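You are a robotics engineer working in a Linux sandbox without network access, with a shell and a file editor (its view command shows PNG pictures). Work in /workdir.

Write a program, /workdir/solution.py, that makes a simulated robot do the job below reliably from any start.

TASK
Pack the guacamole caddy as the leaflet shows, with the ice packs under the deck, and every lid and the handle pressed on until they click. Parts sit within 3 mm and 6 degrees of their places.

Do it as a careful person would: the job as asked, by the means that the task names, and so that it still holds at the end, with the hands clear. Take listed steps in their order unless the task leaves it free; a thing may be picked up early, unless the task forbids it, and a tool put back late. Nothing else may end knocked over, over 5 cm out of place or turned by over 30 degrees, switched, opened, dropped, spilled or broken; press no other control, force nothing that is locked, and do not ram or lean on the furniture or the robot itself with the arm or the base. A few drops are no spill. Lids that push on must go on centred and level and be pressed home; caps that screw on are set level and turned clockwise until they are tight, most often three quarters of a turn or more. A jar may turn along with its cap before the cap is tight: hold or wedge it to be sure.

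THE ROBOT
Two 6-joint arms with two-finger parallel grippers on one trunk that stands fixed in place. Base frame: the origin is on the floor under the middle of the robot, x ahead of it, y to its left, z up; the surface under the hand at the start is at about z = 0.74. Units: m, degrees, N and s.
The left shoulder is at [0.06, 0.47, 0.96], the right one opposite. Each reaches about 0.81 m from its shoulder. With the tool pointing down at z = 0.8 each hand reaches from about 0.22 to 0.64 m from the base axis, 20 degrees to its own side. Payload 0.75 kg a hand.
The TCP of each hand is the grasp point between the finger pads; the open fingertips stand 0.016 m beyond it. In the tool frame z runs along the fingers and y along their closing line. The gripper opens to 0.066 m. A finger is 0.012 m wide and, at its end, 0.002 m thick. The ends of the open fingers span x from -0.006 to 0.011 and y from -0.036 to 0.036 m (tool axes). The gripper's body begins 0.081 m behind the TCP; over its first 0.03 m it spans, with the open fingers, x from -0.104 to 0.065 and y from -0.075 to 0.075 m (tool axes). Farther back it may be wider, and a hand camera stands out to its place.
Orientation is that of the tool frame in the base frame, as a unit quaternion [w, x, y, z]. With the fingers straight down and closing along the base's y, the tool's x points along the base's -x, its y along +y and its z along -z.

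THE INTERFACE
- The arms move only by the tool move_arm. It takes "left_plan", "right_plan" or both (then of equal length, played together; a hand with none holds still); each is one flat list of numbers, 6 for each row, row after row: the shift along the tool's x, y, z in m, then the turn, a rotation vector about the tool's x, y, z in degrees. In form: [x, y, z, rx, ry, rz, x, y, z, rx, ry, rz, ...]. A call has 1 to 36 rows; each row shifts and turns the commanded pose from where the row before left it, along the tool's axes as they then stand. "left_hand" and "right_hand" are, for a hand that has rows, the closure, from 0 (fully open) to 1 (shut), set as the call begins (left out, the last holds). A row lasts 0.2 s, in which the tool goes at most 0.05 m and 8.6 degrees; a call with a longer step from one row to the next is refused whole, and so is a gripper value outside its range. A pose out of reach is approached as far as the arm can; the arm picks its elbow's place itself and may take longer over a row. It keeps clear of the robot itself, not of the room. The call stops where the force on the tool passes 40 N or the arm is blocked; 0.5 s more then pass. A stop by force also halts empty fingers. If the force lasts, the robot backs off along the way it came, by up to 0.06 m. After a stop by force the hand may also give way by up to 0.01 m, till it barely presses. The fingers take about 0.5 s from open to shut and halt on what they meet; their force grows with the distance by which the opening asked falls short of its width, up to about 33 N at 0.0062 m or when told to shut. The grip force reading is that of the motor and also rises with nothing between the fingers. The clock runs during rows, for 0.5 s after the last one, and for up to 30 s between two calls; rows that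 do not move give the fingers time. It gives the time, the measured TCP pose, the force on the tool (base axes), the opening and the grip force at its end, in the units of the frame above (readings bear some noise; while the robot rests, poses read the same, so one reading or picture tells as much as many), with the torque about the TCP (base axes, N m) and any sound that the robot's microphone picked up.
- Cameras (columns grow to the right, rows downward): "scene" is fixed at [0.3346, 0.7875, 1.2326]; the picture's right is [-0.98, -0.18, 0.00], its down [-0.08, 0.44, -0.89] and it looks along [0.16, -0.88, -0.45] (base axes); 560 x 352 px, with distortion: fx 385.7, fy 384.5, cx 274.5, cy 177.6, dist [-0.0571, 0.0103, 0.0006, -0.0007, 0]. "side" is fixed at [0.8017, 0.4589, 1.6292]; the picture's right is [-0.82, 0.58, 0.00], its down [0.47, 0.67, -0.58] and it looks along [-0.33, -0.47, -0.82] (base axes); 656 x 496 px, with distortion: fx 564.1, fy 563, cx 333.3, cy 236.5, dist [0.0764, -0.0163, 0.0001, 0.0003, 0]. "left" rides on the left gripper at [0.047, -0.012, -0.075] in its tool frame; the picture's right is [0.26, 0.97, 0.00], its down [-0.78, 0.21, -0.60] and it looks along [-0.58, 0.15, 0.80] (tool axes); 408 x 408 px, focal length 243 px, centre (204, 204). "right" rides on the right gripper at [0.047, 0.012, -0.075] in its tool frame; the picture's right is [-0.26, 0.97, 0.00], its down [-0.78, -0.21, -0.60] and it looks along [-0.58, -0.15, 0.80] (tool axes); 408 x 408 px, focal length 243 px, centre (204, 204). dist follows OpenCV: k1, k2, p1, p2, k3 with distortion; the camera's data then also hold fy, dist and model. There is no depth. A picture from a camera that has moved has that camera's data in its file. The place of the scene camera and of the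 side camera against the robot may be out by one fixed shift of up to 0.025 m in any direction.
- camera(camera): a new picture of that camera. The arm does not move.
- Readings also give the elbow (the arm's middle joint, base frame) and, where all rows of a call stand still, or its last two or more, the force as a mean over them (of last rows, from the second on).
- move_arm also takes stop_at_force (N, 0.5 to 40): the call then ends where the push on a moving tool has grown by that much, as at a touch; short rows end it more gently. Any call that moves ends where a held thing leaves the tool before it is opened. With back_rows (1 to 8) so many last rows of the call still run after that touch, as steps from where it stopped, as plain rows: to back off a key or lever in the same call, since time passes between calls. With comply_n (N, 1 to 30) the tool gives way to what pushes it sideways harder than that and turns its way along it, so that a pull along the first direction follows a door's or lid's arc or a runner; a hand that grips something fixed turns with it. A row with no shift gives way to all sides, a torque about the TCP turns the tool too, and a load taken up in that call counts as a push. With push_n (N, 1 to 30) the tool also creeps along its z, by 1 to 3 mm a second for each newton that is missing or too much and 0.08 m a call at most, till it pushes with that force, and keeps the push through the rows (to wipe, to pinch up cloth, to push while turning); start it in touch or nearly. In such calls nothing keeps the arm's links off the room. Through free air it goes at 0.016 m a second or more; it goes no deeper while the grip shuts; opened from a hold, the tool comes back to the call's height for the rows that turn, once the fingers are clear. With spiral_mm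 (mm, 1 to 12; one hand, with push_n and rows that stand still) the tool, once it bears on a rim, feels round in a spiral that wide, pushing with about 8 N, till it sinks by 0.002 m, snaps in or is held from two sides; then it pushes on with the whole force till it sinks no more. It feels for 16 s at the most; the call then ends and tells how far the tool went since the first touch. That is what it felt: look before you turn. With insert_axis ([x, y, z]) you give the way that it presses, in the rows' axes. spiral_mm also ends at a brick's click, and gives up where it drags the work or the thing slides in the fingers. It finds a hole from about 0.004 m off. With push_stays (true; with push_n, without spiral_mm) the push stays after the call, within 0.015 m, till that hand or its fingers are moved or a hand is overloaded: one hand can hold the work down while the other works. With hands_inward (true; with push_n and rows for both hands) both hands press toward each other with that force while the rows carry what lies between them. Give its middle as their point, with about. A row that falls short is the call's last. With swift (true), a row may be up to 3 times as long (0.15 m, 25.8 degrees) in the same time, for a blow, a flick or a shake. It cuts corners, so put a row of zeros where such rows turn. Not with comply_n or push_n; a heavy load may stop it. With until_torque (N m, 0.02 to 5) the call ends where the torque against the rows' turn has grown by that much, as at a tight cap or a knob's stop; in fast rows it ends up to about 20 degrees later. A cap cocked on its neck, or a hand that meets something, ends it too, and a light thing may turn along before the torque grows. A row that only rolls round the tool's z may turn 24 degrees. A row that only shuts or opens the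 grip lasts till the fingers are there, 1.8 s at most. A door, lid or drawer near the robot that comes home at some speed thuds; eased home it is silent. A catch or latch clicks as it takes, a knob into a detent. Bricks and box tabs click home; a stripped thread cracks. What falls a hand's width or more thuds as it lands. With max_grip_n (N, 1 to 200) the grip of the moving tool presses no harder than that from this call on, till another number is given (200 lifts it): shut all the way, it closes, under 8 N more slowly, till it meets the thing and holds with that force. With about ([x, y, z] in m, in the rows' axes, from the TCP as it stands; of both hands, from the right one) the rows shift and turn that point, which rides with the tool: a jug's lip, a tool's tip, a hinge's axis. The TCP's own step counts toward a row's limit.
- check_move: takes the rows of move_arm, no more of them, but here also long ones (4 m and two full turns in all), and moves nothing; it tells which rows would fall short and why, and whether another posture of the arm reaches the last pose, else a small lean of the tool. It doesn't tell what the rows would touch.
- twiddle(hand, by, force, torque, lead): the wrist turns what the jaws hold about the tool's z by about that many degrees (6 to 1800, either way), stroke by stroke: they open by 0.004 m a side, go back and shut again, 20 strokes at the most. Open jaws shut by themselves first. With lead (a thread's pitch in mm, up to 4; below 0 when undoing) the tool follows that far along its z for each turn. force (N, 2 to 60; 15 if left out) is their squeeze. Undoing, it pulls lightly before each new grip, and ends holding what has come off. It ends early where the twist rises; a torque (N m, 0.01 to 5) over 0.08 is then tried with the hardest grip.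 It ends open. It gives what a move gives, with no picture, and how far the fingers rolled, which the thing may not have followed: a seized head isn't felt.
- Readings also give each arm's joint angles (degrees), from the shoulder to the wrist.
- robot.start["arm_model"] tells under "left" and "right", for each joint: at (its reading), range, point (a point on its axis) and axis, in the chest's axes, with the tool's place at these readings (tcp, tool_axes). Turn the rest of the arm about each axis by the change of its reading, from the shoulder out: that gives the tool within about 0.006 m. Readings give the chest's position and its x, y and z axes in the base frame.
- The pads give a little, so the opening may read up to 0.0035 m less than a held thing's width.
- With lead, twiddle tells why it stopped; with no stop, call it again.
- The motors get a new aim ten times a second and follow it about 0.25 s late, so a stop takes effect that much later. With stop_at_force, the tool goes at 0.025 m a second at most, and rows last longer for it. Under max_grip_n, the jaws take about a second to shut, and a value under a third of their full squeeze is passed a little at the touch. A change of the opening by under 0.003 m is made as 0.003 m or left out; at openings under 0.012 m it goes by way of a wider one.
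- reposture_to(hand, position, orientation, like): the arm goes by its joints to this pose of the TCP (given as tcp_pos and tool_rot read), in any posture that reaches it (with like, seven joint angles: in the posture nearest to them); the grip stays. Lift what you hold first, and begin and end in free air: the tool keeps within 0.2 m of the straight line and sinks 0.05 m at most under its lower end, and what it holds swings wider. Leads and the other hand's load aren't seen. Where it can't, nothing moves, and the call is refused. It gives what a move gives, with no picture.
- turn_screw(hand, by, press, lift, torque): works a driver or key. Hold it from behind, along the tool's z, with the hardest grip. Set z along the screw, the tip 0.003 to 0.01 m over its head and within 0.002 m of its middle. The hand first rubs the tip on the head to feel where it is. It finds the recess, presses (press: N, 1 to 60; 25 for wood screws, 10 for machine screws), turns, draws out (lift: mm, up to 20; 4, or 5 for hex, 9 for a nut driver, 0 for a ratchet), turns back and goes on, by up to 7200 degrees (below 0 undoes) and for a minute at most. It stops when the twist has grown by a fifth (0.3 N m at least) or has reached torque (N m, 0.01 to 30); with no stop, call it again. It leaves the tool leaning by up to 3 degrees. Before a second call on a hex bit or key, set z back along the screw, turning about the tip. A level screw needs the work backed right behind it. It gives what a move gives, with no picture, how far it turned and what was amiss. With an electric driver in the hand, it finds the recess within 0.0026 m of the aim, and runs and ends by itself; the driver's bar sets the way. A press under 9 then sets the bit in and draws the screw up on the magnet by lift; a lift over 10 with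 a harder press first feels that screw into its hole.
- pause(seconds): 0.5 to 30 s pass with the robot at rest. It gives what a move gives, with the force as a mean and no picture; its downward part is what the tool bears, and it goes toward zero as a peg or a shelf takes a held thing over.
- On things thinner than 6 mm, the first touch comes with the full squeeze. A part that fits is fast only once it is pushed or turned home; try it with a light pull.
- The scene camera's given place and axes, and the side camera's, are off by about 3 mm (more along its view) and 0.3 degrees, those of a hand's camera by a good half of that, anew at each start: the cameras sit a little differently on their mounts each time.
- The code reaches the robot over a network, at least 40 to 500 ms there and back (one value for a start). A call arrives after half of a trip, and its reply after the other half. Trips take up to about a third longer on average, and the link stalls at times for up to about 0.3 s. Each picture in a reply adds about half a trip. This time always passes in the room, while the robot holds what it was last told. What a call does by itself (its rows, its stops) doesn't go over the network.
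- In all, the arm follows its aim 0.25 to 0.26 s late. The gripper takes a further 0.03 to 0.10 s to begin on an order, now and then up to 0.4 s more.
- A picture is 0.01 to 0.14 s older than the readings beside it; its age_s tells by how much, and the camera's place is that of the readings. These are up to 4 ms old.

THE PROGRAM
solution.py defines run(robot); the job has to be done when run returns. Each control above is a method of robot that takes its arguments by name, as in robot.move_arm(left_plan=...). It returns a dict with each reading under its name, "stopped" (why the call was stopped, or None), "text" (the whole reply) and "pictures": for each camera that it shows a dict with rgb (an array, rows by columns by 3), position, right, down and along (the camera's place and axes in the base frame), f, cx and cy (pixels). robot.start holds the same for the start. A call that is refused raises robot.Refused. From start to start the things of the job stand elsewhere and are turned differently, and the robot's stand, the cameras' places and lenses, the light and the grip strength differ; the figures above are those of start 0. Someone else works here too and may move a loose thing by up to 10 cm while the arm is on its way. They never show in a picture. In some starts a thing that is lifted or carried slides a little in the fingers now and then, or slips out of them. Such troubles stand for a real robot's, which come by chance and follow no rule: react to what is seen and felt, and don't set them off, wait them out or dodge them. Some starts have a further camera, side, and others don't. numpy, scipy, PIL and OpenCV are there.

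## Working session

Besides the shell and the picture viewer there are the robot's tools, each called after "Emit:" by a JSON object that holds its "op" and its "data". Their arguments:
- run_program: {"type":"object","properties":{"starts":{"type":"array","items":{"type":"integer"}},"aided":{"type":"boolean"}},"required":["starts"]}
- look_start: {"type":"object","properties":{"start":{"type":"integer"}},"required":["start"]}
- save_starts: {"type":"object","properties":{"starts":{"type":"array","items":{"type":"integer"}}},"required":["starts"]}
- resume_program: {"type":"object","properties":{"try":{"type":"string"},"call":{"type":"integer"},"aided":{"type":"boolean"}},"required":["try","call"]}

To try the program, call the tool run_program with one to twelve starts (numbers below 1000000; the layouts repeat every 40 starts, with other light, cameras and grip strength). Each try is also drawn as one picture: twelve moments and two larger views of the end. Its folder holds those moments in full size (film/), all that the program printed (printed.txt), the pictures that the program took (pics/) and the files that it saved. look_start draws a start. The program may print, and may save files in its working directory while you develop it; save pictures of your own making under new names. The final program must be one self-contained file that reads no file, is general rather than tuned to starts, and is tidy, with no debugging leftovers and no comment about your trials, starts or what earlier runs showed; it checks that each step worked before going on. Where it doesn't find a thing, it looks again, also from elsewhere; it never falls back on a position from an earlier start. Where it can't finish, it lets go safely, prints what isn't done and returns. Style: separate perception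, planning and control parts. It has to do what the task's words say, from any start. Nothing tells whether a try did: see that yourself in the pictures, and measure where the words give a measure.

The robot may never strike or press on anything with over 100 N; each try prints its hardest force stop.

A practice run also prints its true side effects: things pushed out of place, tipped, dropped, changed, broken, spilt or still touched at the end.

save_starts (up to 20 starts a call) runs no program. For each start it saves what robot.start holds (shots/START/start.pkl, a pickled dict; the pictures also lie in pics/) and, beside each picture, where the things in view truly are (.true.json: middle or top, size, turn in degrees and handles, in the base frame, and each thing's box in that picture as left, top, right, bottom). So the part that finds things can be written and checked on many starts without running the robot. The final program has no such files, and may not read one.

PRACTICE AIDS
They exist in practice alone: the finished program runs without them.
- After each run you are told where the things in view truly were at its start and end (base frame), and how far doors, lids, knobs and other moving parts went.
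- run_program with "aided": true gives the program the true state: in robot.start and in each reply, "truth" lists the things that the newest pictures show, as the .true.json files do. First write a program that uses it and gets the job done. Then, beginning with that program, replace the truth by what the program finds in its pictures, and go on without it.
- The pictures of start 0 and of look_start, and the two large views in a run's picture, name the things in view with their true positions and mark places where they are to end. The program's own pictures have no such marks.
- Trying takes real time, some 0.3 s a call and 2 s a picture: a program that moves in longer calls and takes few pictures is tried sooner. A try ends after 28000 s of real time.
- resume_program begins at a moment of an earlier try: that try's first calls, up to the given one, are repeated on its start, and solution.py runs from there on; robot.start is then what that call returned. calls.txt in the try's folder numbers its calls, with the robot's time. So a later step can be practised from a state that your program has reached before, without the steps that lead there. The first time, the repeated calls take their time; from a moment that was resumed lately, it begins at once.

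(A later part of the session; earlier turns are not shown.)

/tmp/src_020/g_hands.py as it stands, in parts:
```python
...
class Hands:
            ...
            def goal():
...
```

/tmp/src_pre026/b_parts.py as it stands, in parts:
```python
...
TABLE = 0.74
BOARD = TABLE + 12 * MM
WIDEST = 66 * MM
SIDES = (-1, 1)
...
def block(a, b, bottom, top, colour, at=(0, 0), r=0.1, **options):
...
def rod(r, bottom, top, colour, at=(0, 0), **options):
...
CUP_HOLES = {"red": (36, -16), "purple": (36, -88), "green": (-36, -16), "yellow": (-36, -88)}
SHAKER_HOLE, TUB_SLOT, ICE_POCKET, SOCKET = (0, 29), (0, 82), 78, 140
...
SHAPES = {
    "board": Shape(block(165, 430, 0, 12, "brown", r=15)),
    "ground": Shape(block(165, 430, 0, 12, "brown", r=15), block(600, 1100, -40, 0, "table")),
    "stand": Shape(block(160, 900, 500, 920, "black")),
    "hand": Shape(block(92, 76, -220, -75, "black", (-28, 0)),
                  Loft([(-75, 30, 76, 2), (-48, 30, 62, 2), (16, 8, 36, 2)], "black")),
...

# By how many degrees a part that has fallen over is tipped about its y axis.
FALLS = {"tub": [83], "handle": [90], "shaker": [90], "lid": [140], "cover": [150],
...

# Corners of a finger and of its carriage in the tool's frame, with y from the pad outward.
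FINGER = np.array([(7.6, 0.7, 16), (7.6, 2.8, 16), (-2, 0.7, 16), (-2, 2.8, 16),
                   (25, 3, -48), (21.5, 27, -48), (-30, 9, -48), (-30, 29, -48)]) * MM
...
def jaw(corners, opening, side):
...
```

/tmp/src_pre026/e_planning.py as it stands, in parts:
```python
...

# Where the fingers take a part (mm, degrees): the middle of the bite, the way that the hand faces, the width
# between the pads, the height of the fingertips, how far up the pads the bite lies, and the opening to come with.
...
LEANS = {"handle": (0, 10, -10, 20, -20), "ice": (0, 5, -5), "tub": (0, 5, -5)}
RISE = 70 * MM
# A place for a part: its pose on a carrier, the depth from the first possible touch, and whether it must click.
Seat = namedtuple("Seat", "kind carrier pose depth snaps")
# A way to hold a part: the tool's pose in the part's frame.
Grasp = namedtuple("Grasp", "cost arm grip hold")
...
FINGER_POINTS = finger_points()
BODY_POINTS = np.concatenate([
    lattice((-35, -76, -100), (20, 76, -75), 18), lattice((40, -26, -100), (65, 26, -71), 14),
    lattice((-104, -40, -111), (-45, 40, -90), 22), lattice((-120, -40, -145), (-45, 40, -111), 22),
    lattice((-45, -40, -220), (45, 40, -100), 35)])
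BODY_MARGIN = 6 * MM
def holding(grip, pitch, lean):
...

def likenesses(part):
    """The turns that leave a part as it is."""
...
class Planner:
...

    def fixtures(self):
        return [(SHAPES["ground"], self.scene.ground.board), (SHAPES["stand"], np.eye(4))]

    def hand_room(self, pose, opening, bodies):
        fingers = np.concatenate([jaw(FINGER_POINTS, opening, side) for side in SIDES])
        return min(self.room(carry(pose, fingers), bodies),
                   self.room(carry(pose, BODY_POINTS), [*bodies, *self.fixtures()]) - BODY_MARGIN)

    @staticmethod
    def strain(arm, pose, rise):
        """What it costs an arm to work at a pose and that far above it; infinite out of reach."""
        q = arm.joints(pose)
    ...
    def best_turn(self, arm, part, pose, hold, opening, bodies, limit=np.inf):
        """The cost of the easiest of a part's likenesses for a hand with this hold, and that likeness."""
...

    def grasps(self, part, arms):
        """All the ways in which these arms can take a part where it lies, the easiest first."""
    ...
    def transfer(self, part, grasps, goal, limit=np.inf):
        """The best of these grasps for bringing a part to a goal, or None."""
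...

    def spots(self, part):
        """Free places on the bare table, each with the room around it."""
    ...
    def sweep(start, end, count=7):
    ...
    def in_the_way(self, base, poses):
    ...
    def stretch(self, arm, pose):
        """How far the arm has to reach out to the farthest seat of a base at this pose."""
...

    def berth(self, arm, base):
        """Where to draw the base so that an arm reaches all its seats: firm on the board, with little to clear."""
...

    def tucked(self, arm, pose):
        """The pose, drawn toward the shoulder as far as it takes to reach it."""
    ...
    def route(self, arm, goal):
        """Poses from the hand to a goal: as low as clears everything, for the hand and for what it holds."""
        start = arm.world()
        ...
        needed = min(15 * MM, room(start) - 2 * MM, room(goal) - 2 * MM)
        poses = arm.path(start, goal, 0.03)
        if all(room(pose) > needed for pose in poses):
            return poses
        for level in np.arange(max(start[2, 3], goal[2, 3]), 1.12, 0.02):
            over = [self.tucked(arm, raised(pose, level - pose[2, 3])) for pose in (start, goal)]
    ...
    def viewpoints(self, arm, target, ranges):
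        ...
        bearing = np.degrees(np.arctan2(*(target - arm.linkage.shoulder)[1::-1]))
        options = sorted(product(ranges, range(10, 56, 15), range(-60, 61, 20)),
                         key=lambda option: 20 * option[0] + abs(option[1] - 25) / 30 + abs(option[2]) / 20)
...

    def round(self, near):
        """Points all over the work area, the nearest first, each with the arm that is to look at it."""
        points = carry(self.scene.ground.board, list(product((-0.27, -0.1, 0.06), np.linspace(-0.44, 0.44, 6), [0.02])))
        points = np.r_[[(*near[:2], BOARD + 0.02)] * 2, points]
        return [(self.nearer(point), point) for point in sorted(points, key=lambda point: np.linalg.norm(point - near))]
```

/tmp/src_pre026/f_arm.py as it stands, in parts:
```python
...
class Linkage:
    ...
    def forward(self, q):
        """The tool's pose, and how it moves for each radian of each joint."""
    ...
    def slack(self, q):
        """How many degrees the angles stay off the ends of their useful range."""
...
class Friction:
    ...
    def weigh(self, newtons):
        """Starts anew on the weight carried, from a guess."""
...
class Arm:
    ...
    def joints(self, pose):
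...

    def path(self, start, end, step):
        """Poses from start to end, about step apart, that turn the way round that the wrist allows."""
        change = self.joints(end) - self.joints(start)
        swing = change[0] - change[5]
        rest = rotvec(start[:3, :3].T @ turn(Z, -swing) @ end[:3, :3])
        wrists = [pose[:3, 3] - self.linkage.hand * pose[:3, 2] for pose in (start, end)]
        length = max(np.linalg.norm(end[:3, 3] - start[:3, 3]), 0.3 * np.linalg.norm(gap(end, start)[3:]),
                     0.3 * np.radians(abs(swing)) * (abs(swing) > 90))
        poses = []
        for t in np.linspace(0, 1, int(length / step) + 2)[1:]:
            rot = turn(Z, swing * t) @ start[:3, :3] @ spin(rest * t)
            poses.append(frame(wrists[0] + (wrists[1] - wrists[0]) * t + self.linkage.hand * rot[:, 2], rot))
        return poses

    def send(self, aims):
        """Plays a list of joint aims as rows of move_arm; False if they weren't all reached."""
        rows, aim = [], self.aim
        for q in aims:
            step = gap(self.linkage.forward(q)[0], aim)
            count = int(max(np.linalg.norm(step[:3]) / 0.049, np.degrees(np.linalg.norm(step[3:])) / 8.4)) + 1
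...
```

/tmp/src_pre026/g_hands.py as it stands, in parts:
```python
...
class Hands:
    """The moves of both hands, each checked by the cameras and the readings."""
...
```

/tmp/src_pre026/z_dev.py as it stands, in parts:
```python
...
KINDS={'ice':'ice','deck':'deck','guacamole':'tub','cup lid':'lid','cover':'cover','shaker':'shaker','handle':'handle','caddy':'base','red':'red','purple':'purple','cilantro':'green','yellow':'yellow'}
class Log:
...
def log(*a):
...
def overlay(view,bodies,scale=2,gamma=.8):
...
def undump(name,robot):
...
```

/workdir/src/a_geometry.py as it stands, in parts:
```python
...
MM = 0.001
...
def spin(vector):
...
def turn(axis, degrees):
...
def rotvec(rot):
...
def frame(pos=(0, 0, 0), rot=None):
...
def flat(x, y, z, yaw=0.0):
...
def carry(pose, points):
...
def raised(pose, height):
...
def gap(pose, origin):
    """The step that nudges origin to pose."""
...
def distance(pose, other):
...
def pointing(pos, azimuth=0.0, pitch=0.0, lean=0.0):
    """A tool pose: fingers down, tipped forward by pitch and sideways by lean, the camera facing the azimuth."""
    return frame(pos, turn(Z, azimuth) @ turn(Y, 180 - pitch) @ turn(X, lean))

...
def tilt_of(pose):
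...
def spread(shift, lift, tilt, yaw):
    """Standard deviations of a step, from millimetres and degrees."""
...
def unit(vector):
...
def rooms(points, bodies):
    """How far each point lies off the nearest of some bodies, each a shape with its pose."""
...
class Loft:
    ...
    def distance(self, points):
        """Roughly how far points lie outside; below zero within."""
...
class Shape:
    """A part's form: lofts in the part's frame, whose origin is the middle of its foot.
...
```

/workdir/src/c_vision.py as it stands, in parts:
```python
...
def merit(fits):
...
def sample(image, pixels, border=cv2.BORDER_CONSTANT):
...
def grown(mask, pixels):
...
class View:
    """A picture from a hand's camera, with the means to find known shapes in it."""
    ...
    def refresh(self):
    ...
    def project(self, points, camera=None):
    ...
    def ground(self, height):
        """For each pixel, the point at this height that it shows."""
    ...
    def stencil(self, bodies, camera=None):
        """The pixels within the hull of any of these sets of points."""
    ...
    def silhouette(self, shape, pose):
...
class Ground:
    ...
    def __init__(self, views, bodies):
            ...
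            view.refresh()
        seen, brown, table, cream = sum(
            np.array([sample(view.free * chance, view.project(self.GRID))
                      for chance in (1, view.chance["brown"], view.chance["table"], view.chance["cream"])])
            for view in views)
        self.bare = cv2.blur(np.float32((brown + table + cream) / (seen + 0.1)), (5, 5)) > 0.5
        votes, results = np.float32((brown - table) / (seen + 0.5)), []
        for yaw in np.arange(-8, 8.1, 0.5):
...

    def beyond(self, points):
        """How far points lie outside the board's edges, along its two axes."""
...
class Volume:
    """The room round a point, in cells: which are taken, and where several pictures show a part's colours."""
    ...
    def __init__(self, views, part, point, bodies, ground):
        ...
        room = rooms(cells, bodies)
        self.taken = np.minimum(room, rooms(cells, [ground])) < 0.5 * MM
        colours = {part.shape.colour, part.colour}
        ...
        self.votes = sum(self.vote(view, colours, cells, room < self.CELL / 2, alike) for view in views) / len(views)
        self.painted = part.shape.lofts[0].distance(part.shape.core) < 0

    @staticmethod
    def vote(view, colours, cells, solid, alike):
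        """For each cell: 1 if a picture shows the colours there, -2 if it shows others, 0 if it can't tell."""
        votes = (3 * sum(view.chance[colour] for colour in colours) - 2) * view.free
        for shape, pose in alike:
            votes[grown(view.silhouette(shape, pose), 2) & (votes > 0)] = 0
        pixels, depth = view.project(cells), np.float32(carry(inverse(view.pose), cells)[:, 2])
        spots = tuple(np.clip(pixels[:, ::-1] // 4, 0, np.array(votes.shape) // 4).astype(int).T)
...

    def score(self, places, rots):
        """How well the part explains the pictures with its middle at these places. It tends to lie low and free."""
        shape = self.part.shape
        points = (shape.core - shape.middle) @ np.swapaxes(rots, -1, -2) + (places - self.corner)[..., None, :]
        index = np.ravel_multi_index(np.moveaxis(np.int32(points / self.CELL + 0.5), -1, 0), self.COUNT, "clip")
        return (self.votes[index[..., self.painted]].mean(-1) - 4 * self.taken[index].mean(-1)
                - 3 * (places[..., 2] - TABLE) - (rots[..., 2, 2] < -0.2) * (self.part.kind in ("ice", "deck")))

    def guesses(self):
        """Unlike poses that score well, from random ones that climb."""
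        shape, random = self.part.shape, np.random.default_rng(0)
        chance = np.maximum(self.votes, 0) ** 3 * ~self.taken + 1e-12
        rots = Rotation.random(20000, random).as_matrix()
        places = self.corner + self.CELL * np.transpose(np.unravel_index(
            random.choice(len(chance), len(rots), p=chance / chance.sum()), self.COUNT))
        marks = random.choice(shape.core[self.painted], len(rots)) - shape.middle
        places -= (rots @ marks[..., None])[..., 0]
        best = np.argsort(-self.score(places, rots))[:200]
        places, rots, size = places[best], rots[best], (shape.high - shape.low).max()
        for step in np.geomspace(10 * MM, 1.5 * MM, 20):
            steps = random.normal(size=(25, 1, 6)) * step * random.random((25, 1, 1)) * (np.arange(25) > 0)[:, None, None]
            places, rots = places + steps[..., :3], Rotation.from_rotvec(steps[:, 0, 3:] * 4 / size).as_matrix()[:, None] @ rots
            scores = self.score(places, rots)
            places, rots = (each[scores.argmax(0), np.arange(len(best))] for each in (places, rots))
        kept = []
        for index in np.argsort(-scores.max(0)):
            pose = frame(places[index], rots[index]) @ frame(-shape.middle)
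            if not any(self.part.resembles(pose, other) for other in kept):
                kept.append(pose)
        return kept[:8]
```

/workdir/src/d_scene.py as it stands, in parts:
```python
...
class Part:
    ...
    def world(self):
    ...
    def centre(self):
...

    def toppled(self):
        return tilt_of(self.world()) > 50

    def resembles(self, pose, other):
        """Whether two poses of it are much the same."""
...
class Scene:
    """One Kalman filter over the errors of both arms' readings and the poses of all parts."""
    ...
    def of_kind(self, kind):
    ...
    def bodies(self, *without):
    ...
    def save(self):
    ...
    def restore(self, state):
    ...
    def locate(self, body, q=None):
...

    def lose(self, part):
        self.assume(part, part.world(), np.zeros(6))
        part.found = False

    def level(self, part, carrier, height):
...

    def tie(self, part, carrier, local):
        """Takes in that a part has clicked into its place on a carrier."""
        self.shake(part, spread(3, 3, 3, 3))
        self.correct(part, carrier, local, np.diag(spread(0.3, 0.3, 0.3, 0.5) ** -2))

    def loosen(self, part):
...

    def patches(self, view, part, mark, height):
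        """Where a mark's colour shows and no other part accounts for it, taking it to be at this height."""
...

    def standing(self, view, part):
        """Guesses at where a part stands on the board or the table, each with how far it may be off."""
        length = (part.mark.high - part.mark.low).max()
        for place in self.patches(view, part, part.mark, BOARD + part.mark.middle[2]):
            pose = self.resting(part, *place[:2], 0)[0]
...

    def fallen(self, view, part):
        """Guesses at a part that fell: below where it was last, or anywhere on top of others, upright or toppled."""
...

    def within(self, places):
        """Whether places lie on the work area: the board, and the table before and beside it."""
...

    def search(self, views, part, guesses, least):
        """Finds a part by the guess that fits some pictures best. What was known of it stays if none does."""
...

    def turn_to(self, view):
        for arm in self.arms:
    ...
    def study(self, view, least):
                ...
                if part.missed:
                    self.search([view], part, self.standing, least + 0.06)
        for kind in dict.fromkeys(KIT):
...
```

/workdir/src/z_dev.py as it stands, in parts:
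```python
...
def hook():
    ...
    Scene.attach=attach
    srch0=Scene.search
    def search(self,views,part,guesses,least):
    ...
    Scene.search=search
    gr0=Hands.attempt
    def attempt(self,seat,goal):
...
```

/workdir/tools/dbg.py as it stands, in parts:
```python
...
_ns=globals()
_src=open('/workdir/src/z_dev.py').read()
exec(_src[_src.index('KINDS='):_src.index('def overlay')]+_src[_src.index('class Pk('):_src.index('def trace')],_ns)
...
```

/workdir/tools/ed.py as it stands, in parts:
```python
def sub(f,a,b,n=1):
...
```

```bash
cd /workdir/tools && cat > x.py <<'E'
from ed import *
# ---- geometry / parts
sub('a_geometry.py','''    return frame(pos, turn(Z, azimuth) @ turn(Y, 180 - pitch) @ turn(X, lean))''','''    return frame(pos, turn(Z, azimuth) @ turn(X, lean) @ turn(Y, 180 - pitch))''')
sub('b_parts.py','''    "stand": Shape(block(160, 900, 500, 920, "black")),''','''    "stand": Shape(block(163, 900, 500, 825, "black"), *[rod(100, 825, 1020, "black", (60, s * 470)) for s in SIDES]),''')
cut('b_parts.py','# By how many degrees a part that has fallen','# Corners of a finger','')
# ---- vision
sub('c_vision.py','''        seen, brown, table, cream = sum(
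            np.array([sample(view.free * chance, view.project(self.GRID))
                      for chance in (1, view.chance["brown"], view.chance["table"], view.chance["cream"])])
            for view in views)
        self.bare = cv2.blur(np.float32((brown + table + cream) / (seen + 0.1)), (5, 5)) > 0.5
''','''        seen, brown, table, bare = sum(self.layers(view, bodies) for view in views)
        self.bare = cv2.blur(np.float32(bare / (seen + 0.1)), (5, 5)) > 0.5
''')
sub('c_vision.py','''    def beyond(self, points):''','''    def layers(self, view, bodies):
        """Maps of what a picture shows at all, of board, of table, and of where there is nothing but the kit."""
        brown, table, cream = (view.chance[colour] for colour in ("brown", "table", "cream"))
        kit = grown(view.stencil([carry(pose, shape.points) for shape, pose in bodies]), 2)
        return np.array([sample(view.free * layer, view.project(self.GRID))
                         for layer in (1, brown, table, np.maximum(brown + table + cream, kit))])

    def beyond(self, points):''')
sub('c_vision.py','''        self.painted = part.shape.lofts[0].distance(part.shape.core) < 0
''','''        self.painted = np.any([loft.distance(part.shape.core) < 0 for loft in part.shape.lofts if loft.colour in colours], 0)
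''')
cut('c_vision.py','    def score(self, places, rots):','',''' \
   def score(self, places, rots):
        """How well the part agrees with the pictures and keeps out of other things, with its middle at these places."""
        shape = self.part.shape
        points = (shape.core - shape.middle) @ np.swapaxes(rots, -1, -2) + (places - self.corner)[..., None, :]
        index = np.ravel_multi_index(np.moveaxis(np.int32(points / self.CELL + 0.5), -1, 0), self.COUNT, "clip")
        return self.votes[index[..., self.painted]].mean(-1) - 4 * self.taken[index].mean(-1)

    def rate(self, pose):
        return self.score(carry(pose, self.part.shape.middle), pose[:3, :3])

    def appeal(self, places, rots):
        """The score, with a liking for lying low, and for the right way up where both faces look the same."""
        flipped = (rots[..., 2, 2] < -0.2) * (self.part.kind in ("ice", "deck"))
        return self.score(places, rots) - 3 * places[..., 2] - flipped

    def guesses(self):
        """The best few unlike poses that a crowd of random ones climbs to."""
        shape, random = self.part.shape, np.random.default_rng(0)
        odds = np.float64(np.maximum(self.votes, 0)) ** 3 * ~self.taken + 1e-12
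        rots = Rotation.random(20000, random).as_matrix()
        cells = np.unravel_index(random.choice(len(odds), len(rots), p=odds / odds.sum()), self.COUNT)
        marks = random.choice(shape.core[self.painted], len(rots)) - shape.middle
        places = self.corner + self.CELL * np.transpose(cells) - (rots @ marks[..., None])[..., 0]
        best = np.argsort(-self.appeal(places, rots))[:200]
        places, rots, size = places[best], rots[best], (shape.high - shape.low).max()
        for step in np.geomspace(10 * MM, 1.5 * MM, 20):
            steps = random.normal(size=(25, 6)) * np.linspace(0, step, 25)[:, None]
            places = places + steps[:, None, :3]
            rots = Rotation.from_rotvec(steps[:, 3:] * 4 / size).as_matrix()[:, None] @ rots
            appeals = self.appeal(places, rots)
            places, rots = (each[appeals.argmax(0), np.arange(len(best))] for each in (places, rots))
        kept = []
        for index in np.argsort(-appeals.max(0)):
            pose = frame(places[index], rots[index]) @ frame(-shape.middle)
            if not any(self.part.resembles(pose, other) for other in kept):
                kept.append(pose)
        return kept[:8]
''')
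# ---- scene
sub('d_scene.py','''    def toppled(self):
        return tilt_of(self.world()) > 50

''','')
sub('d_scene.py','''    def lose(self, part):
        self.assume(part, part.world(), np.zeros(6))
        part.found = False
''','''    def lose(self, part, last=None):
        """Notes that a part has to be found anew, and where it was last."""
        self.assume(part, part.world() if last is None else last, np.zeros(6))
        part.found = part.missed = False
''')
sub('d_scene.py','''    def tie(self, part, carrier, local):
        """Takes in that a part has clicked into its place on a carrier."""
        self.shake(part, spread(3, 3, 3, 3))
        self.correct(part, carrier, local, np.diag(spread(0.3, 0.3, 0.3, 0.5) ** -2))
''','''    def tie(self, part, carrier, local, play):
        """Takes in that a part has gone home on a carrier, in a place with this play (mm)."""
        self.shake(part, spread(4, 3, 3, 3))
        self.correct(part, carrier, local, np.diag(spread(play, play, play, play) ** -2))
''')
cut('d_scene.py','    def patches(self','    def standing(','''    def patches(self, view, part):
        """Where a part's colour shows and no other part accounts for it."""
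        places, mark = view.ground(BOARD + part.mark.middle[2]), part.mark
        patches = (view.chance[mark.colour] * view.free > 0.5) & self.within(places)
        for other in self.parts:
            if other.found and other is not part and other.colour == mark.colour:
                patches &= ~grown(view.silhouette(other.shape, other.world()), 3)
        _, _, stats, centres = cv2.connectedComponentsWithStats(np.uint8(grown(~grown(~patches, 1), 2)))
        area = np.sort(mark.high - mark.low)[1:].prod()
        for index in np.argsort(-stats[1:, 4])[:6] + 1:
            place = places[round(centres[index, 1]), round(centres[index, 0])]
            if stats[index, 4] > 0.15 * area * (view.focal / np.linalg.norm(place - view.pose[:3, 3])) ** 2:
                yield place

''')
sub('d_scene.py','self.patches(view, part, part.mark, BOARD + part.mark.middle[2])','self.patches(view, part)')
cut('d_scene.py','    def fallen(self','    def within(','')
cut('d_scene.py','    def search(self','    def turn_to(','''    def search(self, views, part, guesses, least, weigh=lambda merit, pose: merit):
        """Finds a part by the guess that fits some pictures best. What was known of it stays if none does."""
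        before, results = self.save(), []
        for (pose, deviations), first in product(list(guesses), views):
            self.assume(part, pose, deviations)
            fit = self.measure(first, part, pose)
            if fit and fit.support > least and not self.crowds(part, fit.pose):
                self.accept(first, part, fit)
                fits = [fit]
                for view in views:
                    if view is not first and (fit := self.measure(view, part)):
                        fits.append(fit)
                        if fit.support > least:
                            self.accept(view, part, fit)
                results.append((weigh(merit(fits), part.world()), self.save()))
            self.restore(before)
        best, state = max(results, key=lambda result: result[0], default=(0, None))
        if best > 0:
            self.restore(state)
        part.seen_in = views[-1] if best > 0 else None

    def rummage(self, views, part, point):
        """Finds a lost part near a point: standing, straight below where it was last, or any way up."""
        for view in views:
            view.refresh()
        last = part.world()
        guesses = [guess for view in views for guess in self.standing(view, part)]
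        if part is self.base:
            return self.search(views, part, [(last, spread(5, 1, 1, 3)), *guesses], 0.66)
        volume = Volume(views, part, point, self.bodies(), (SHAPES["ground"], self.ground.board))
        poses = volume.guesses() + [raised(last, -drop) for drop in np.arange(0, last[2, 3] - TABLE + 6 * MM, 12 * MM)]
        guesses += [(pose, spread(5, 6, 8, 8)) for pose in poses if volume.rate(pose) > -1]
        self.search(views, part, guesses, 0.66, lambda merit, pose: max(merit, 0) * (volume.rate(pose) + 0.6) - 1.5)

    def crowds(self, part, pose):
        """Whether a part at this pose would share its room with another; at first only with one of its own colour."""
        def enters(shape, pose, body):
            return (rooms(carry(pose, shape.core), [body]) < 0).mean() > 0.03

        return any(enters(part.shape, pose, (other.shape, other.world()))
                   or other.parent is None and enters(other.shape, other.world(), (part.shape, pose))
                   for other in self.parts if other.found and not other.missed and part not in (other, other.parent)
                   and (self.ground or other.colour == part.colour))

''')
sub('d_scene.py','self.search([view], part, self.standing, least + 0.06)','self.search([view], part, self.standing(view, part), least + 0.06)',2)
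# ---- dev hooks
cut('z_dev.py','    srch0=Scene.search','    gr0=Hands.attempt','''    rum0=Scene.rummage
    def rummage(self,views,part,point):
        fits.clear(); rum0(self,views,part,point); log('  #%d FALLEN'%Log.n,part.kind,len(views),part.found,part.centre()*1000,'tilt',tilt_of(part.world()),*sorted(fits,key=lambda f:-float(f.split('/')[1]))[:3],[(t['centre'],t['tilt']) for t in Log.last.get('truth') or [] if next((v for n,v in KINDS.items() if n in t['name']),0)==part.kind and np.linalg.norm(t['centre']-part.centre())<.15])
        cv2.imwrite('fall%03d.jpg'%Log.n,np.hstack([(v.refresh(),overlay(v,self.bodies(),1))[1] for v in views]))
    Scene.rummage=rummage
''')
E
python x.py; cat > t_vol.py <<'E'
from dbg import *
def views_of(run,ns):
    ds=[undump('/workdir/runs/%s/look%03d.pkl'%(run,n),None) for n in ns]; sc=ds[-1]['scene']; V=[]
    for d in ds:
        arm=next(a for a in sc.arms if a.side==d['arm'].side); q,w=arm.q,arm.width; arm.q,arm.width=d['arm'].q,d['arm'].width
        V.append(View(arm,d['pic'])); arm.q,arm.width=q,w
    return sc,V,sum((d['truth'] or [] for d in ds),[])
def case(run,kind,ns,at=None,show=3):
    sc,V,T=views_of(run,ns)
    part=min(sc.of_kind(kind),key=lambda p:np.linalg.norm(p.centre()[:2]-at) if at else p.found)
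    sc.lose(part); t0=time.time(); R=[]
    s0=Scene.search
    def search(self,views,part,guesses,least,weigh=lambda m,p:m):
        def w(m,p): r=weigh(m,p); R.append((r,m,carry(p,part.shape.middle)*1000,tilt_of(p))); return r
        s0(self,views,part,guesses,least,w)
    Scene.search=search; point=np.r_[at,.76] if at else part.centre(); sc.rummage(V,part,point); Scene.search=s0
    print(run,kind,'%.1fs'%(time.time()-t0),part.found,{(tuple(t['centre']),t['tilt']) for t in T if kind_of(t)==kind and np.linalg.norm(t['centre']-point)<.15})
    out=[]
    for r in sorted(R,key=lambda r:-r[0]):
        if all(np.linalg.norm(r[2]-o[2])>4 or abs(r[3]-o[3])>8 for o in out): out.append(r)
    print('   ',*['%.1f/m%.1f %s t%.0f |'%(a,m,c.round(),t) for a,m,c,t in out[:show]])
    return np.hstack([(v.refresh(),overlay(v,sc.bodies(),1))[1] for v in V])
if __name__=='__main__':
    case('025_start20','ice',[109,111,113]); case('025_start20','ice',[115,117,119]); case('025_start14','lid',[448,450],[.37,-.36])
E
python t_vol.py; cd ..; for r in 020_start5 025_start12 020_start4; do echo $r; ls runs/$r/look*.pkl | sed 's/.*look//;s/.pkl//' | sort -n | awk -v r=$r '(r=="020_start5"&&$1>620&&$1<680)||(r=="025_start12"&&($1>1170||($1>44&&$1<60)||($1>188&&$1<202)))||(r=="020_start4"&&$1>360&&$1<385)' | tr '\n' ' '; done
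```

```text
025_start20 ice 7.1s True {((0.439, -0.101, 0.805), 44)}
    6.7/m7.2 [437. -99. 805.] t43 | 1.3/m2.7 [ 438. -105.  802.] t46 | -1.2/m0.2 [ 432. -106.  816.] t47 |
025_start20 ice 6.1s True {((0.439, -0.101, 0.805), 44)}
    5.4/m6.7 [436. -99. 805.] t43 | 2.9/m4.3 [ 441. -101.  803.] t43 | 1.7/m3.4 [ 427. -119.  823.] t44 |
025_start14 lid 3.6s True {((0.375, -0.357, 0.752), 0), ((0.459, -0.305, 0.764), 0)}
    3.6/m4.6 [ 373. -358.  742.] t170 | 2.1/m3.0 [ 375. -358.  752.] t3 | 1.2/m2.0 [ 375. -358.  758.] t9 |
020_start5
624 630 632 634 636 638 640 642 644 646 648 651 653 655 657 659 661 663 665 667 670 672 674 676 678 025_start12
050 052 055 057 194 196 199 201 1176 1179 1182 1185 1188 1191 1194 1197 020_start4
361 368 370 373 376 379 382 
```

```bash
cd /workdir/tools && cat > x.py <<'E'
from ed import *
sub('c_vision.py','''        """The score, with a liking for lying low, and for the right way up where both faces look the same."""
        flipped = (rots[..., 2, 2] < -0.2) * (self.part.kind in ("ice", "deck"))
        return self.score(places, rots) - 3 * places[..., 2] - flipped
''','''        """The score, with a liking for lying low and not upside down."""
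        return self.score(places, rots) - 3 * places[..., 2] - (rots[..., 2, 2] < -0.25)
''')
E
python x.py; cat > x.py <<'E'
from t_vol import *
I=[]
case('025_start14','lid',[448,450],[.37,-.36])
I.append(case('025_start12','handle',[1176,1179,1182]))
I.append(case('025_start12','handle',[1185,1188,1191]))
for a in ([630,632,634],):
    try: I.append(case('020_start5','handle',a))
    except Exception as e: print(e)
case('025_start12','tub',[50,52],[.46,-.06]); case('025_start12','deck',[194,196],[.65,.2])
try: case('020_start4','deck',[368,370,373])
except Exception as e: print(e)
cv2.imwrite('/tmp/a.jpg',np.vstack(I))
E
python x.py
```

```text
025_start14 lid 3.2s True {((0.375, -0.357, 0.752), 0), ((0.459, -0.305, 0.764), 0)}
    2.1/m2.6 [ 374. -358.  754.] t2 | 1.1/m1.9 [ 376. -358.  757.] t10 |
025_start12 handle 2.3s False {((0.417, -0.158, 0.756), 94)}
   
025_start12 handle 4.4s False {((0.417, -0.158, 0.756), 94)}
    -0.9/m1.4 [ 734. -312.  815.] t32 | -0.9/m1.1 [ 724. -327.  817.] t30 | -1.0/m1.0 [ 727. -287.  815.] t30 |
020_start5 handle 4.5s True set()
    6.6/m8.0 [ 616. -459.  761.] t79 | 6.2/m8.4 [ 610. -461.  766.] t79 | 4.0/m5.3 [ 630. -337.  777.] t93 |
025_start12 tub 5.6s True {((0.463, -0.016, 0.777), 0)}
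    4.1/m8.7 [463. -15. 777.] t0 | 3.3/m4.0 [464. -16. 783.] t95 | 1.3/m2.7 [465.  -8. 796.] t91 |
025_start12 deck 5.7s True {((0.647, 0.195, 0.765), 0)}
    19.8/m15.2 [648. 196. 765.] t0 |
020_start4 deck 9.9s True {((0.512, -0.081, 0.8), 0)}
    12.2/m13.1 [511. -73. 800.] t0 | -1.5/m-3.6 [541. -60. 830.] t35 | -1.5/m-5.1 [538. -66. 829.] t31 |
```

View /tmp/a.jpg

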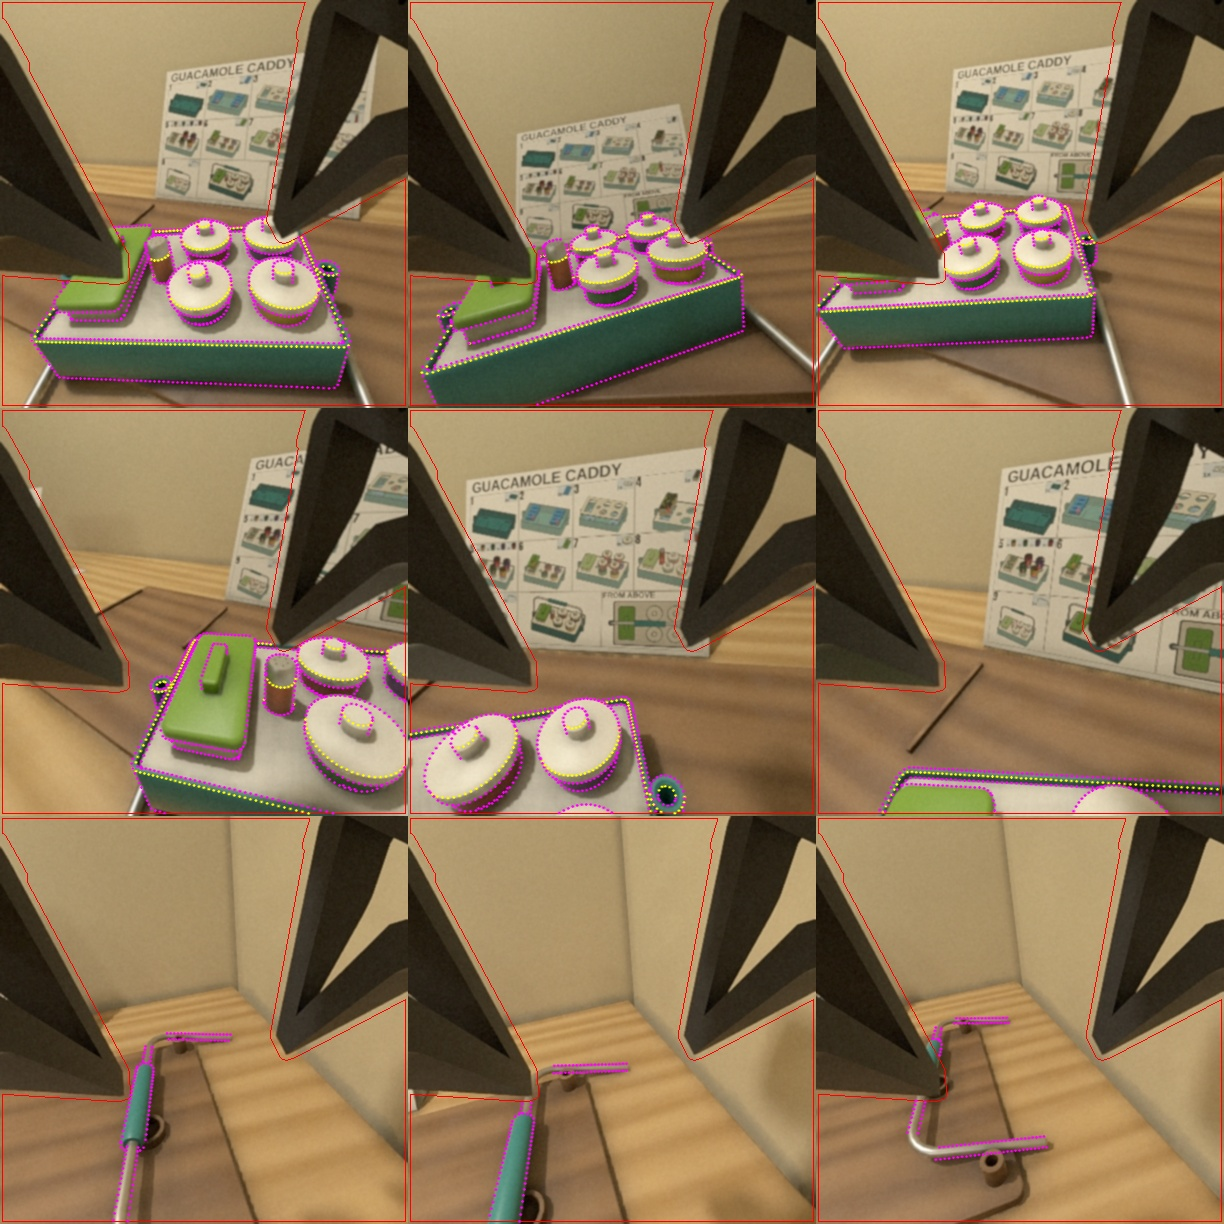

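```bash
cd /workdir/tools && cat > x.py <<'E'
from ed import *
sub('c_vision.py','rooms(cells, [ground])) < 0.5 * MM','rooms(cells, [ground])) < -0.5 * MM')
sub('d_scene.py','max(merit, 0) * (volume.rate(pose) + 0.6) - 1.5','max(merit, 0) * (1 + volume.rate(pose)) - 2.5')
# ---- planning
cut('e_planning.py','# Where the fingers take a part','RISE = 70','''# A way for the fingers to take a part (mm, degrees): the middle of the bite, the way that the hand faces, the width
# between the pads, the height of the fingertips, how far up the pads the bite lies, the opening to come with,
# how much of a makeshift it is, and how the hand may lean sideways and tip forward.
Grip = namedtuple("Grip", "at heading width floor depth opening cost leans pitches",
                  defaults=(0, (0,), (0, 5, 10, 15, 20, 25, 30, 35, 39, 42, 45, 48, 51)))
ASLANT, ACROSS = (-45, -30, -15, 0, 15, 30, 45), (-90, -65, -55, -45, 55, 65, 90)
GRIPS = {
    "base": [Grip((-78.5, y), heading, 3, floor, depth, opening, cost) for y in (-80, -40, 0) for heading in (90, -90)
             for floor, depth, opening, cost in ((42, 7, 26, 0), (53, 2, 10, 4))],
    "deck": [Grip(at, heading + flip, width, 1.5, 3, width + 16, abs(at[0]) / 15) for flip in (0, 180)
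             for at, heading, width in (((0, -16), 90, 26), ((-36, -52), 0, 26), ((36, -52), 0, 26), ((-36, 32), 0, 50))],
    "ice": [Grip((0, 0), 90, 55, 7.5, 3, 66, 0, (0, 5, -5)), Grip((0, 0), 90, 55, 10, 3, 60, 4, (0, 5, -5)),
            *[Grip((0, y), 90, 55, 2, 3, 61, 12, (0, 11, -11), ASLANT) for y in (-30, 0, 30)]],
    "tub": [Grip((0, 0), 90, 54, 33, 7, 66, 0, (0, 5, -5)),
            *[Grip((0, y), 90, 54, 33, 4, 60, 12, (0, 14, -14), ASLANT) for y in (-20, 0, 20)],
            Grip((-22, 0), 90, 50, -2.8, 4, 64, 12, (-90,), ASLANT)],
    "cover": [Grip((0, 0), 90, 13, 12, 6, 36)],
    "lid": [Grip((0, 0), 0, 16, 11.5, 6, 36)],
    "shaker": [Grip((0, 0), 0, 23, 76, 9, 42), Grip((0, 0), 0, 23, 68, 5, 36, 2, (0,), ACROSS)],
    "handle": [Grip((0, 0), 90, 22, 124, 11, 44, 0, (0, 10, -10, 20, -20)),
               Grip((0, 0), 90, 22, 120.5, 7, 32, 6, (80, 90, -80, -90), ASLANT)],
    **{colour: [Grip((0, 0), 0, 50, 33, 8, 66), Grip((0, 0), 0, 50, 32, 8, 64, 2, (0,), ACROSS)] for colour in CUP_HOLES},
}
# How far a part may be tipped about its y axis as it is set down, if it can't be stood upright. A tub drops onto its
# foot from there, and the handle can only lie.
TIPS = {"tub": (0, 28), "shaker": (0, 90), "handle": (90, 55), **{colour: (0, 90) for colour in CUP_HOLES}}
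''')
sub('e_planning.py','''Seat = namedtuple("Seat", "kind carrier pose depth snaps")
''','''Seat = namedtuple("Seat", "kind carrier pose depth snaps")
''')
sub('e_planning.py','''def likenesses(part):''','''def way_out(hand):
    """The direction in which a hand leaves a part: upward, as far as its fingers allow."""
    return unit(Z - hand[2, 1] * hand[:3, 1] - abs(hand[2, 1]) * hand[:3, 2])


def backed(hand, length):
    return frame(hand[:3, 3] + length * way_out(hand), hand[:3, :3])


def brink(part, hand):
    """How far a hand has to back off a part till its fingertips are clear of it."""
    tips = carry(hand, np.concatenate([jaw(FINGER[:4], WIDEST / 2, side) for side in SIDES]))
    return (carry(part.world(), part.shape.hull) @ way_out(hand)).max() - (tips @ way_out(hand)).min()


def likenesses(part):''')
cut('e_planning.py','    @staticmethod\n    def room(','    def fixtures','''    @staticmethod
    def room(points, bodies):
        return rooms(points, bodies).min()

''')
cut('e_planning.py','    def hand_room(','    @staticmethod\n    def strain','''    def hand_room(self, pose, opening, bodies):
        """The least gap between a hand and these bodies; the fingers may come as near to the table as they like."""
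        fingers = carry(pose, np.concatenate([jaw(FINGER_POINTS, opening, side) for side in SIDES]))
        if self.room(fingers, self.fixtures()) < -MM:
            return -MM
        return min(self.room(fingers, bodies), self.room(carry(pose, BODY_POINTS), [*bodies, *self.fixtures()]) - BODY_MARGIN)

''')
cut('e_planning.py','    @staticmethod\n    def styles(','    def grasps(','''    @staticmethod
    def styles(part):
        """The ways to hold a part, each with its cost."""
        return [(grip.cost + abs(pitch) / 12 + abs(lean) / 15, grip, holding(grip, pitch, lean))
                for grip in GRIPS[part.kind] for pitch in grip.pitches for lean in grip.leans]

''')
cut('e_planning.py','    def spots(self','    @staticmethod\n    def sweep','''    def spots(self, part, tip):
        """Free places on the bare table for a part that is tipped that far, each with the room around it."""
        ground, attitude = self.scene.ground, frame(rot=turn(Y, tip))
        clearance = ground.clearance(self.scene.bodies(part) + self.reserved)
        attitude = raised(attitude, -carry(attitude, part.shape.points)[:, 2].min())
        hull = carry(attitude, part.shape.hull)
        step = 0.01 if part.size > 0.1 else 0.03
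        places = np.array(list(product(np.arange(0.24, 0.44, step), np.arange(-0.52, 0.3, 0.03), [TABLE])))
        for yaw in range(0, 360, 30) if tip else range(0, part.period or 1, 15):
            gaps = sample(clearance, ground.cells(places[:, None] + hull @ turn(Z, yaw).T)).min(1)
            for place, room in zip(places[gaps > 14 * MM], gaps[gaps > 14 * MM]):
                yield flat(*place, yaw) @ attitude, min(room, 50 * MM)

    def relay(self, part, grasps, arm, goal, bodies, tip):
        """How to put a part down so that an arm can bring it on to a goal among bodies: grasp, spot, onward cost."""
        onward = [Grasp(cost + self.best_turn(arm, part, goal, hold, grip.width * MM, bodies)[0], arm, grip, hold)
                  for cost, grip, hold in self.styles(part) if tip < 45 or abs(hold[2, 2]) < 0.8]
        onward = sorted(onward, key=lambda grasp: grasp.cost)[:8]
        fall = frame(rot=turn(Y, 90 * round(tip / 90) - tip))
        # The middle of the table is kept for what has to pass from one hand to the other.
        passing = all(grasp.arm is not arm for grasp in grasps)
        options = [(40 * max(spot[1, 3] + 0.3, 0) * (not passing) + 0.06 / room + 2 * distance(spot, part.world()), spot)
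                   for spot, room in self.spots(part, tip)]
        best = np.inf, None
        for cost, spot in sorted(options, key=lambda option: option[0]):
            if not grasps or not cost + grasps[0].cost + onward[0].cost + 2 < best[0]:
                break
            first = self.transfer(part, grasps[:12], spot, best[0] - cost - onward[0].cost)
            second = first and self.transfer(part, onward, raised(spot @ fall, 15 * MM * (tip % 90 > 0)),
                                             best[0] - cost - first.cost)
            if second:
                best = cost + first.cost + second.cost, (first, spot, second.cost)
        return best[1]

    def staging(self, part, grasps, arm, goal, bodies):
        """A relay with the part as nearly upright as can be; None if there is none."""
        plans = (self.relay(part, grasps, arm, goal, bodies, tip) for tip in TIPS.get(part.kind, [0]))
        return next((plan for plan in plans if plan), None)

''')
cut('e_planning.py','    def berth(self','    def tucked(','''    def firm(self, pose):
        """Whether the base would stand firm on the board at this pose."""
        return self.scene.ground.beyond(carry(pose, [(0, SOCKET * MM, 0), (-70 * MM, 0, 0)])).max() < -12 * MM

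    def berth(self, arm, base):
        """Where to draw the base so that an arm reaches all its seats with little to clear, and what is in the way."""
        start, (x, y), options = base.world(), self.scene.ground.board[:2, 3], []
        for dx, dy, yaw in product(np.arange(-0.15, 0.04, 0.01), np.arange(-0.08, 0.041, 0.01), range(0, 31, 10)):
            pose = flat(x + dx, y + dy, BOARD, yaw)
            if self.firm(pose):
                options.append((100 * max(self.stretch(arm, pose) - 0.58, 0) + 5 * distance(pose, start) - yaw / 30, pose))
        best = np.inf, start, []
        for cost, pose in sorted(options, key=lambda option: option[0]):
            if cost > best[0]:
                break
            blocking = self.in_the_way(base, self.sweep(start, pose)[1:])
            cost += sum(50 if part.kind == "deck" else 2.5 for part in blocking)
            if cost < best[0]:
                best = cost, pose, blocking
        return best[1:]

    def sidesteps(self, base, part):
        """Places near by where the base would be clear of a part beside it, and of all others."""
        for length, bearing in product((0.03, 0.05), range(0, 360, 30)):
            pose = frame(turn(Z, bearing) @ X * length) @ base.world()
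            if self.firm(pose) and not self.in_the_way(base, [pose]):
                yield pose

''')
sub('e_planning.py','''    def sidesteps(self, base, part):
        """Places near by where the base would be clear of a part beside it, and of all others."""''','''    def sidesteps(self, base):
        """Places near by where the base would stand clear of all other parts."""''')
sub('e_planning.py','''        poses = arm.path(start, goal, 0.03)
        if all(room(pose) > needed for pose in poses):
            return poses
        for level in np.arange(max(start[2, 3], goal[2, 3]), 1.12, 0.02):''','''        floor = 0 if all(part.found for part in self.scene.parts) else BOARD + 0.15
        poses = arm.path(start, goal, 0.03)
        if all(room(pose) > needed and pose[2, 3] > floor for pose in poses):
            return poses
        for level in max(start[2, 3], goal[2, 3], floor) + np.arange(0, 0.25, 0.02):''')
sub('e_planning.py','''        """Poses from the hand to a goal: as low as clears everything, for the hand and for what it holds."""''','''        """Poses from the hand to a goal: as low as clears everything with its load, and higher while a part is lost."""''')
sub('e_planning.py','product(ranges, range(10, 56, 15), range(-60, 61, 20))','product(ranges, range(-5, 56, 15), range(-60, 61, 20))')
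cut('e_planning.py','    def round(self','','''    def round(self, near):
        """A point, and then points all over the work area, the nearest first."""
        points = carry(self.scene.ground.board, list(product((-0.27, -0.1, 0.06), np.linspace(-0.44, 0.44, 6), [0.02])))
        return [np.r_[near[:2], BOARD + 0.02], *sorted(points, key=lambda point: np.linalg.norm(point - near))]
''')
# ---- arm
cut('f_arm.py','    def path(self','    def send(','''    def path(self, start, end, step):
        """Poses from start to end, about step apart: straight, or joint by joint if the wrist would near a limit."""
        first, last = self.joints(start), self.joints(end)
        swing = (last - first)[0] - (last - first)[5]
        rest = rotvec(start[:3, :3].T @ turn(Z, -swing) @ end[:3, :3])
        wrists = [pose[:3, 3] - self.linkage.hand * pose[:3, 2] for pose in (start, end)]
        length = max(np.linalg.norm(end[:3, 3] - start[:3, 3]), 0.3 * np.linalg.norm(gap(end, start)[3:]),
                     0.3 * np.radians(abs(swing)) * (abs(swing) > 90))
        poses = []
        for t in np.linspace(0, 1, int(length / step) + 2)[1:]:
            rot = turn(Z, swing * t) @ start[:3, :3] @ spin(rest * t)
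            poses.append(frame(wrists[0] + (wrists[1] - wrists[0]) * t + self.linkage.hand * rot[:, 2], rot))
        least = min(-2, *self.linkage.slack(np.array([first, last])) - 1)
        if self.linkage.slack(np.array([self.joints(pose) for pose in poses])).min() > least:
            return poses
        count = max(len(poses), int(np.abs(last - first).max() / 6))
        return [self.locate(q)[0] for q in np.linspace(first, last, count + 1)[1:-1]] + [end]

''')
E
python x.py; grep -n "self.room\|planner.room" ../src/*.py | wc -l
```

```text
4
```

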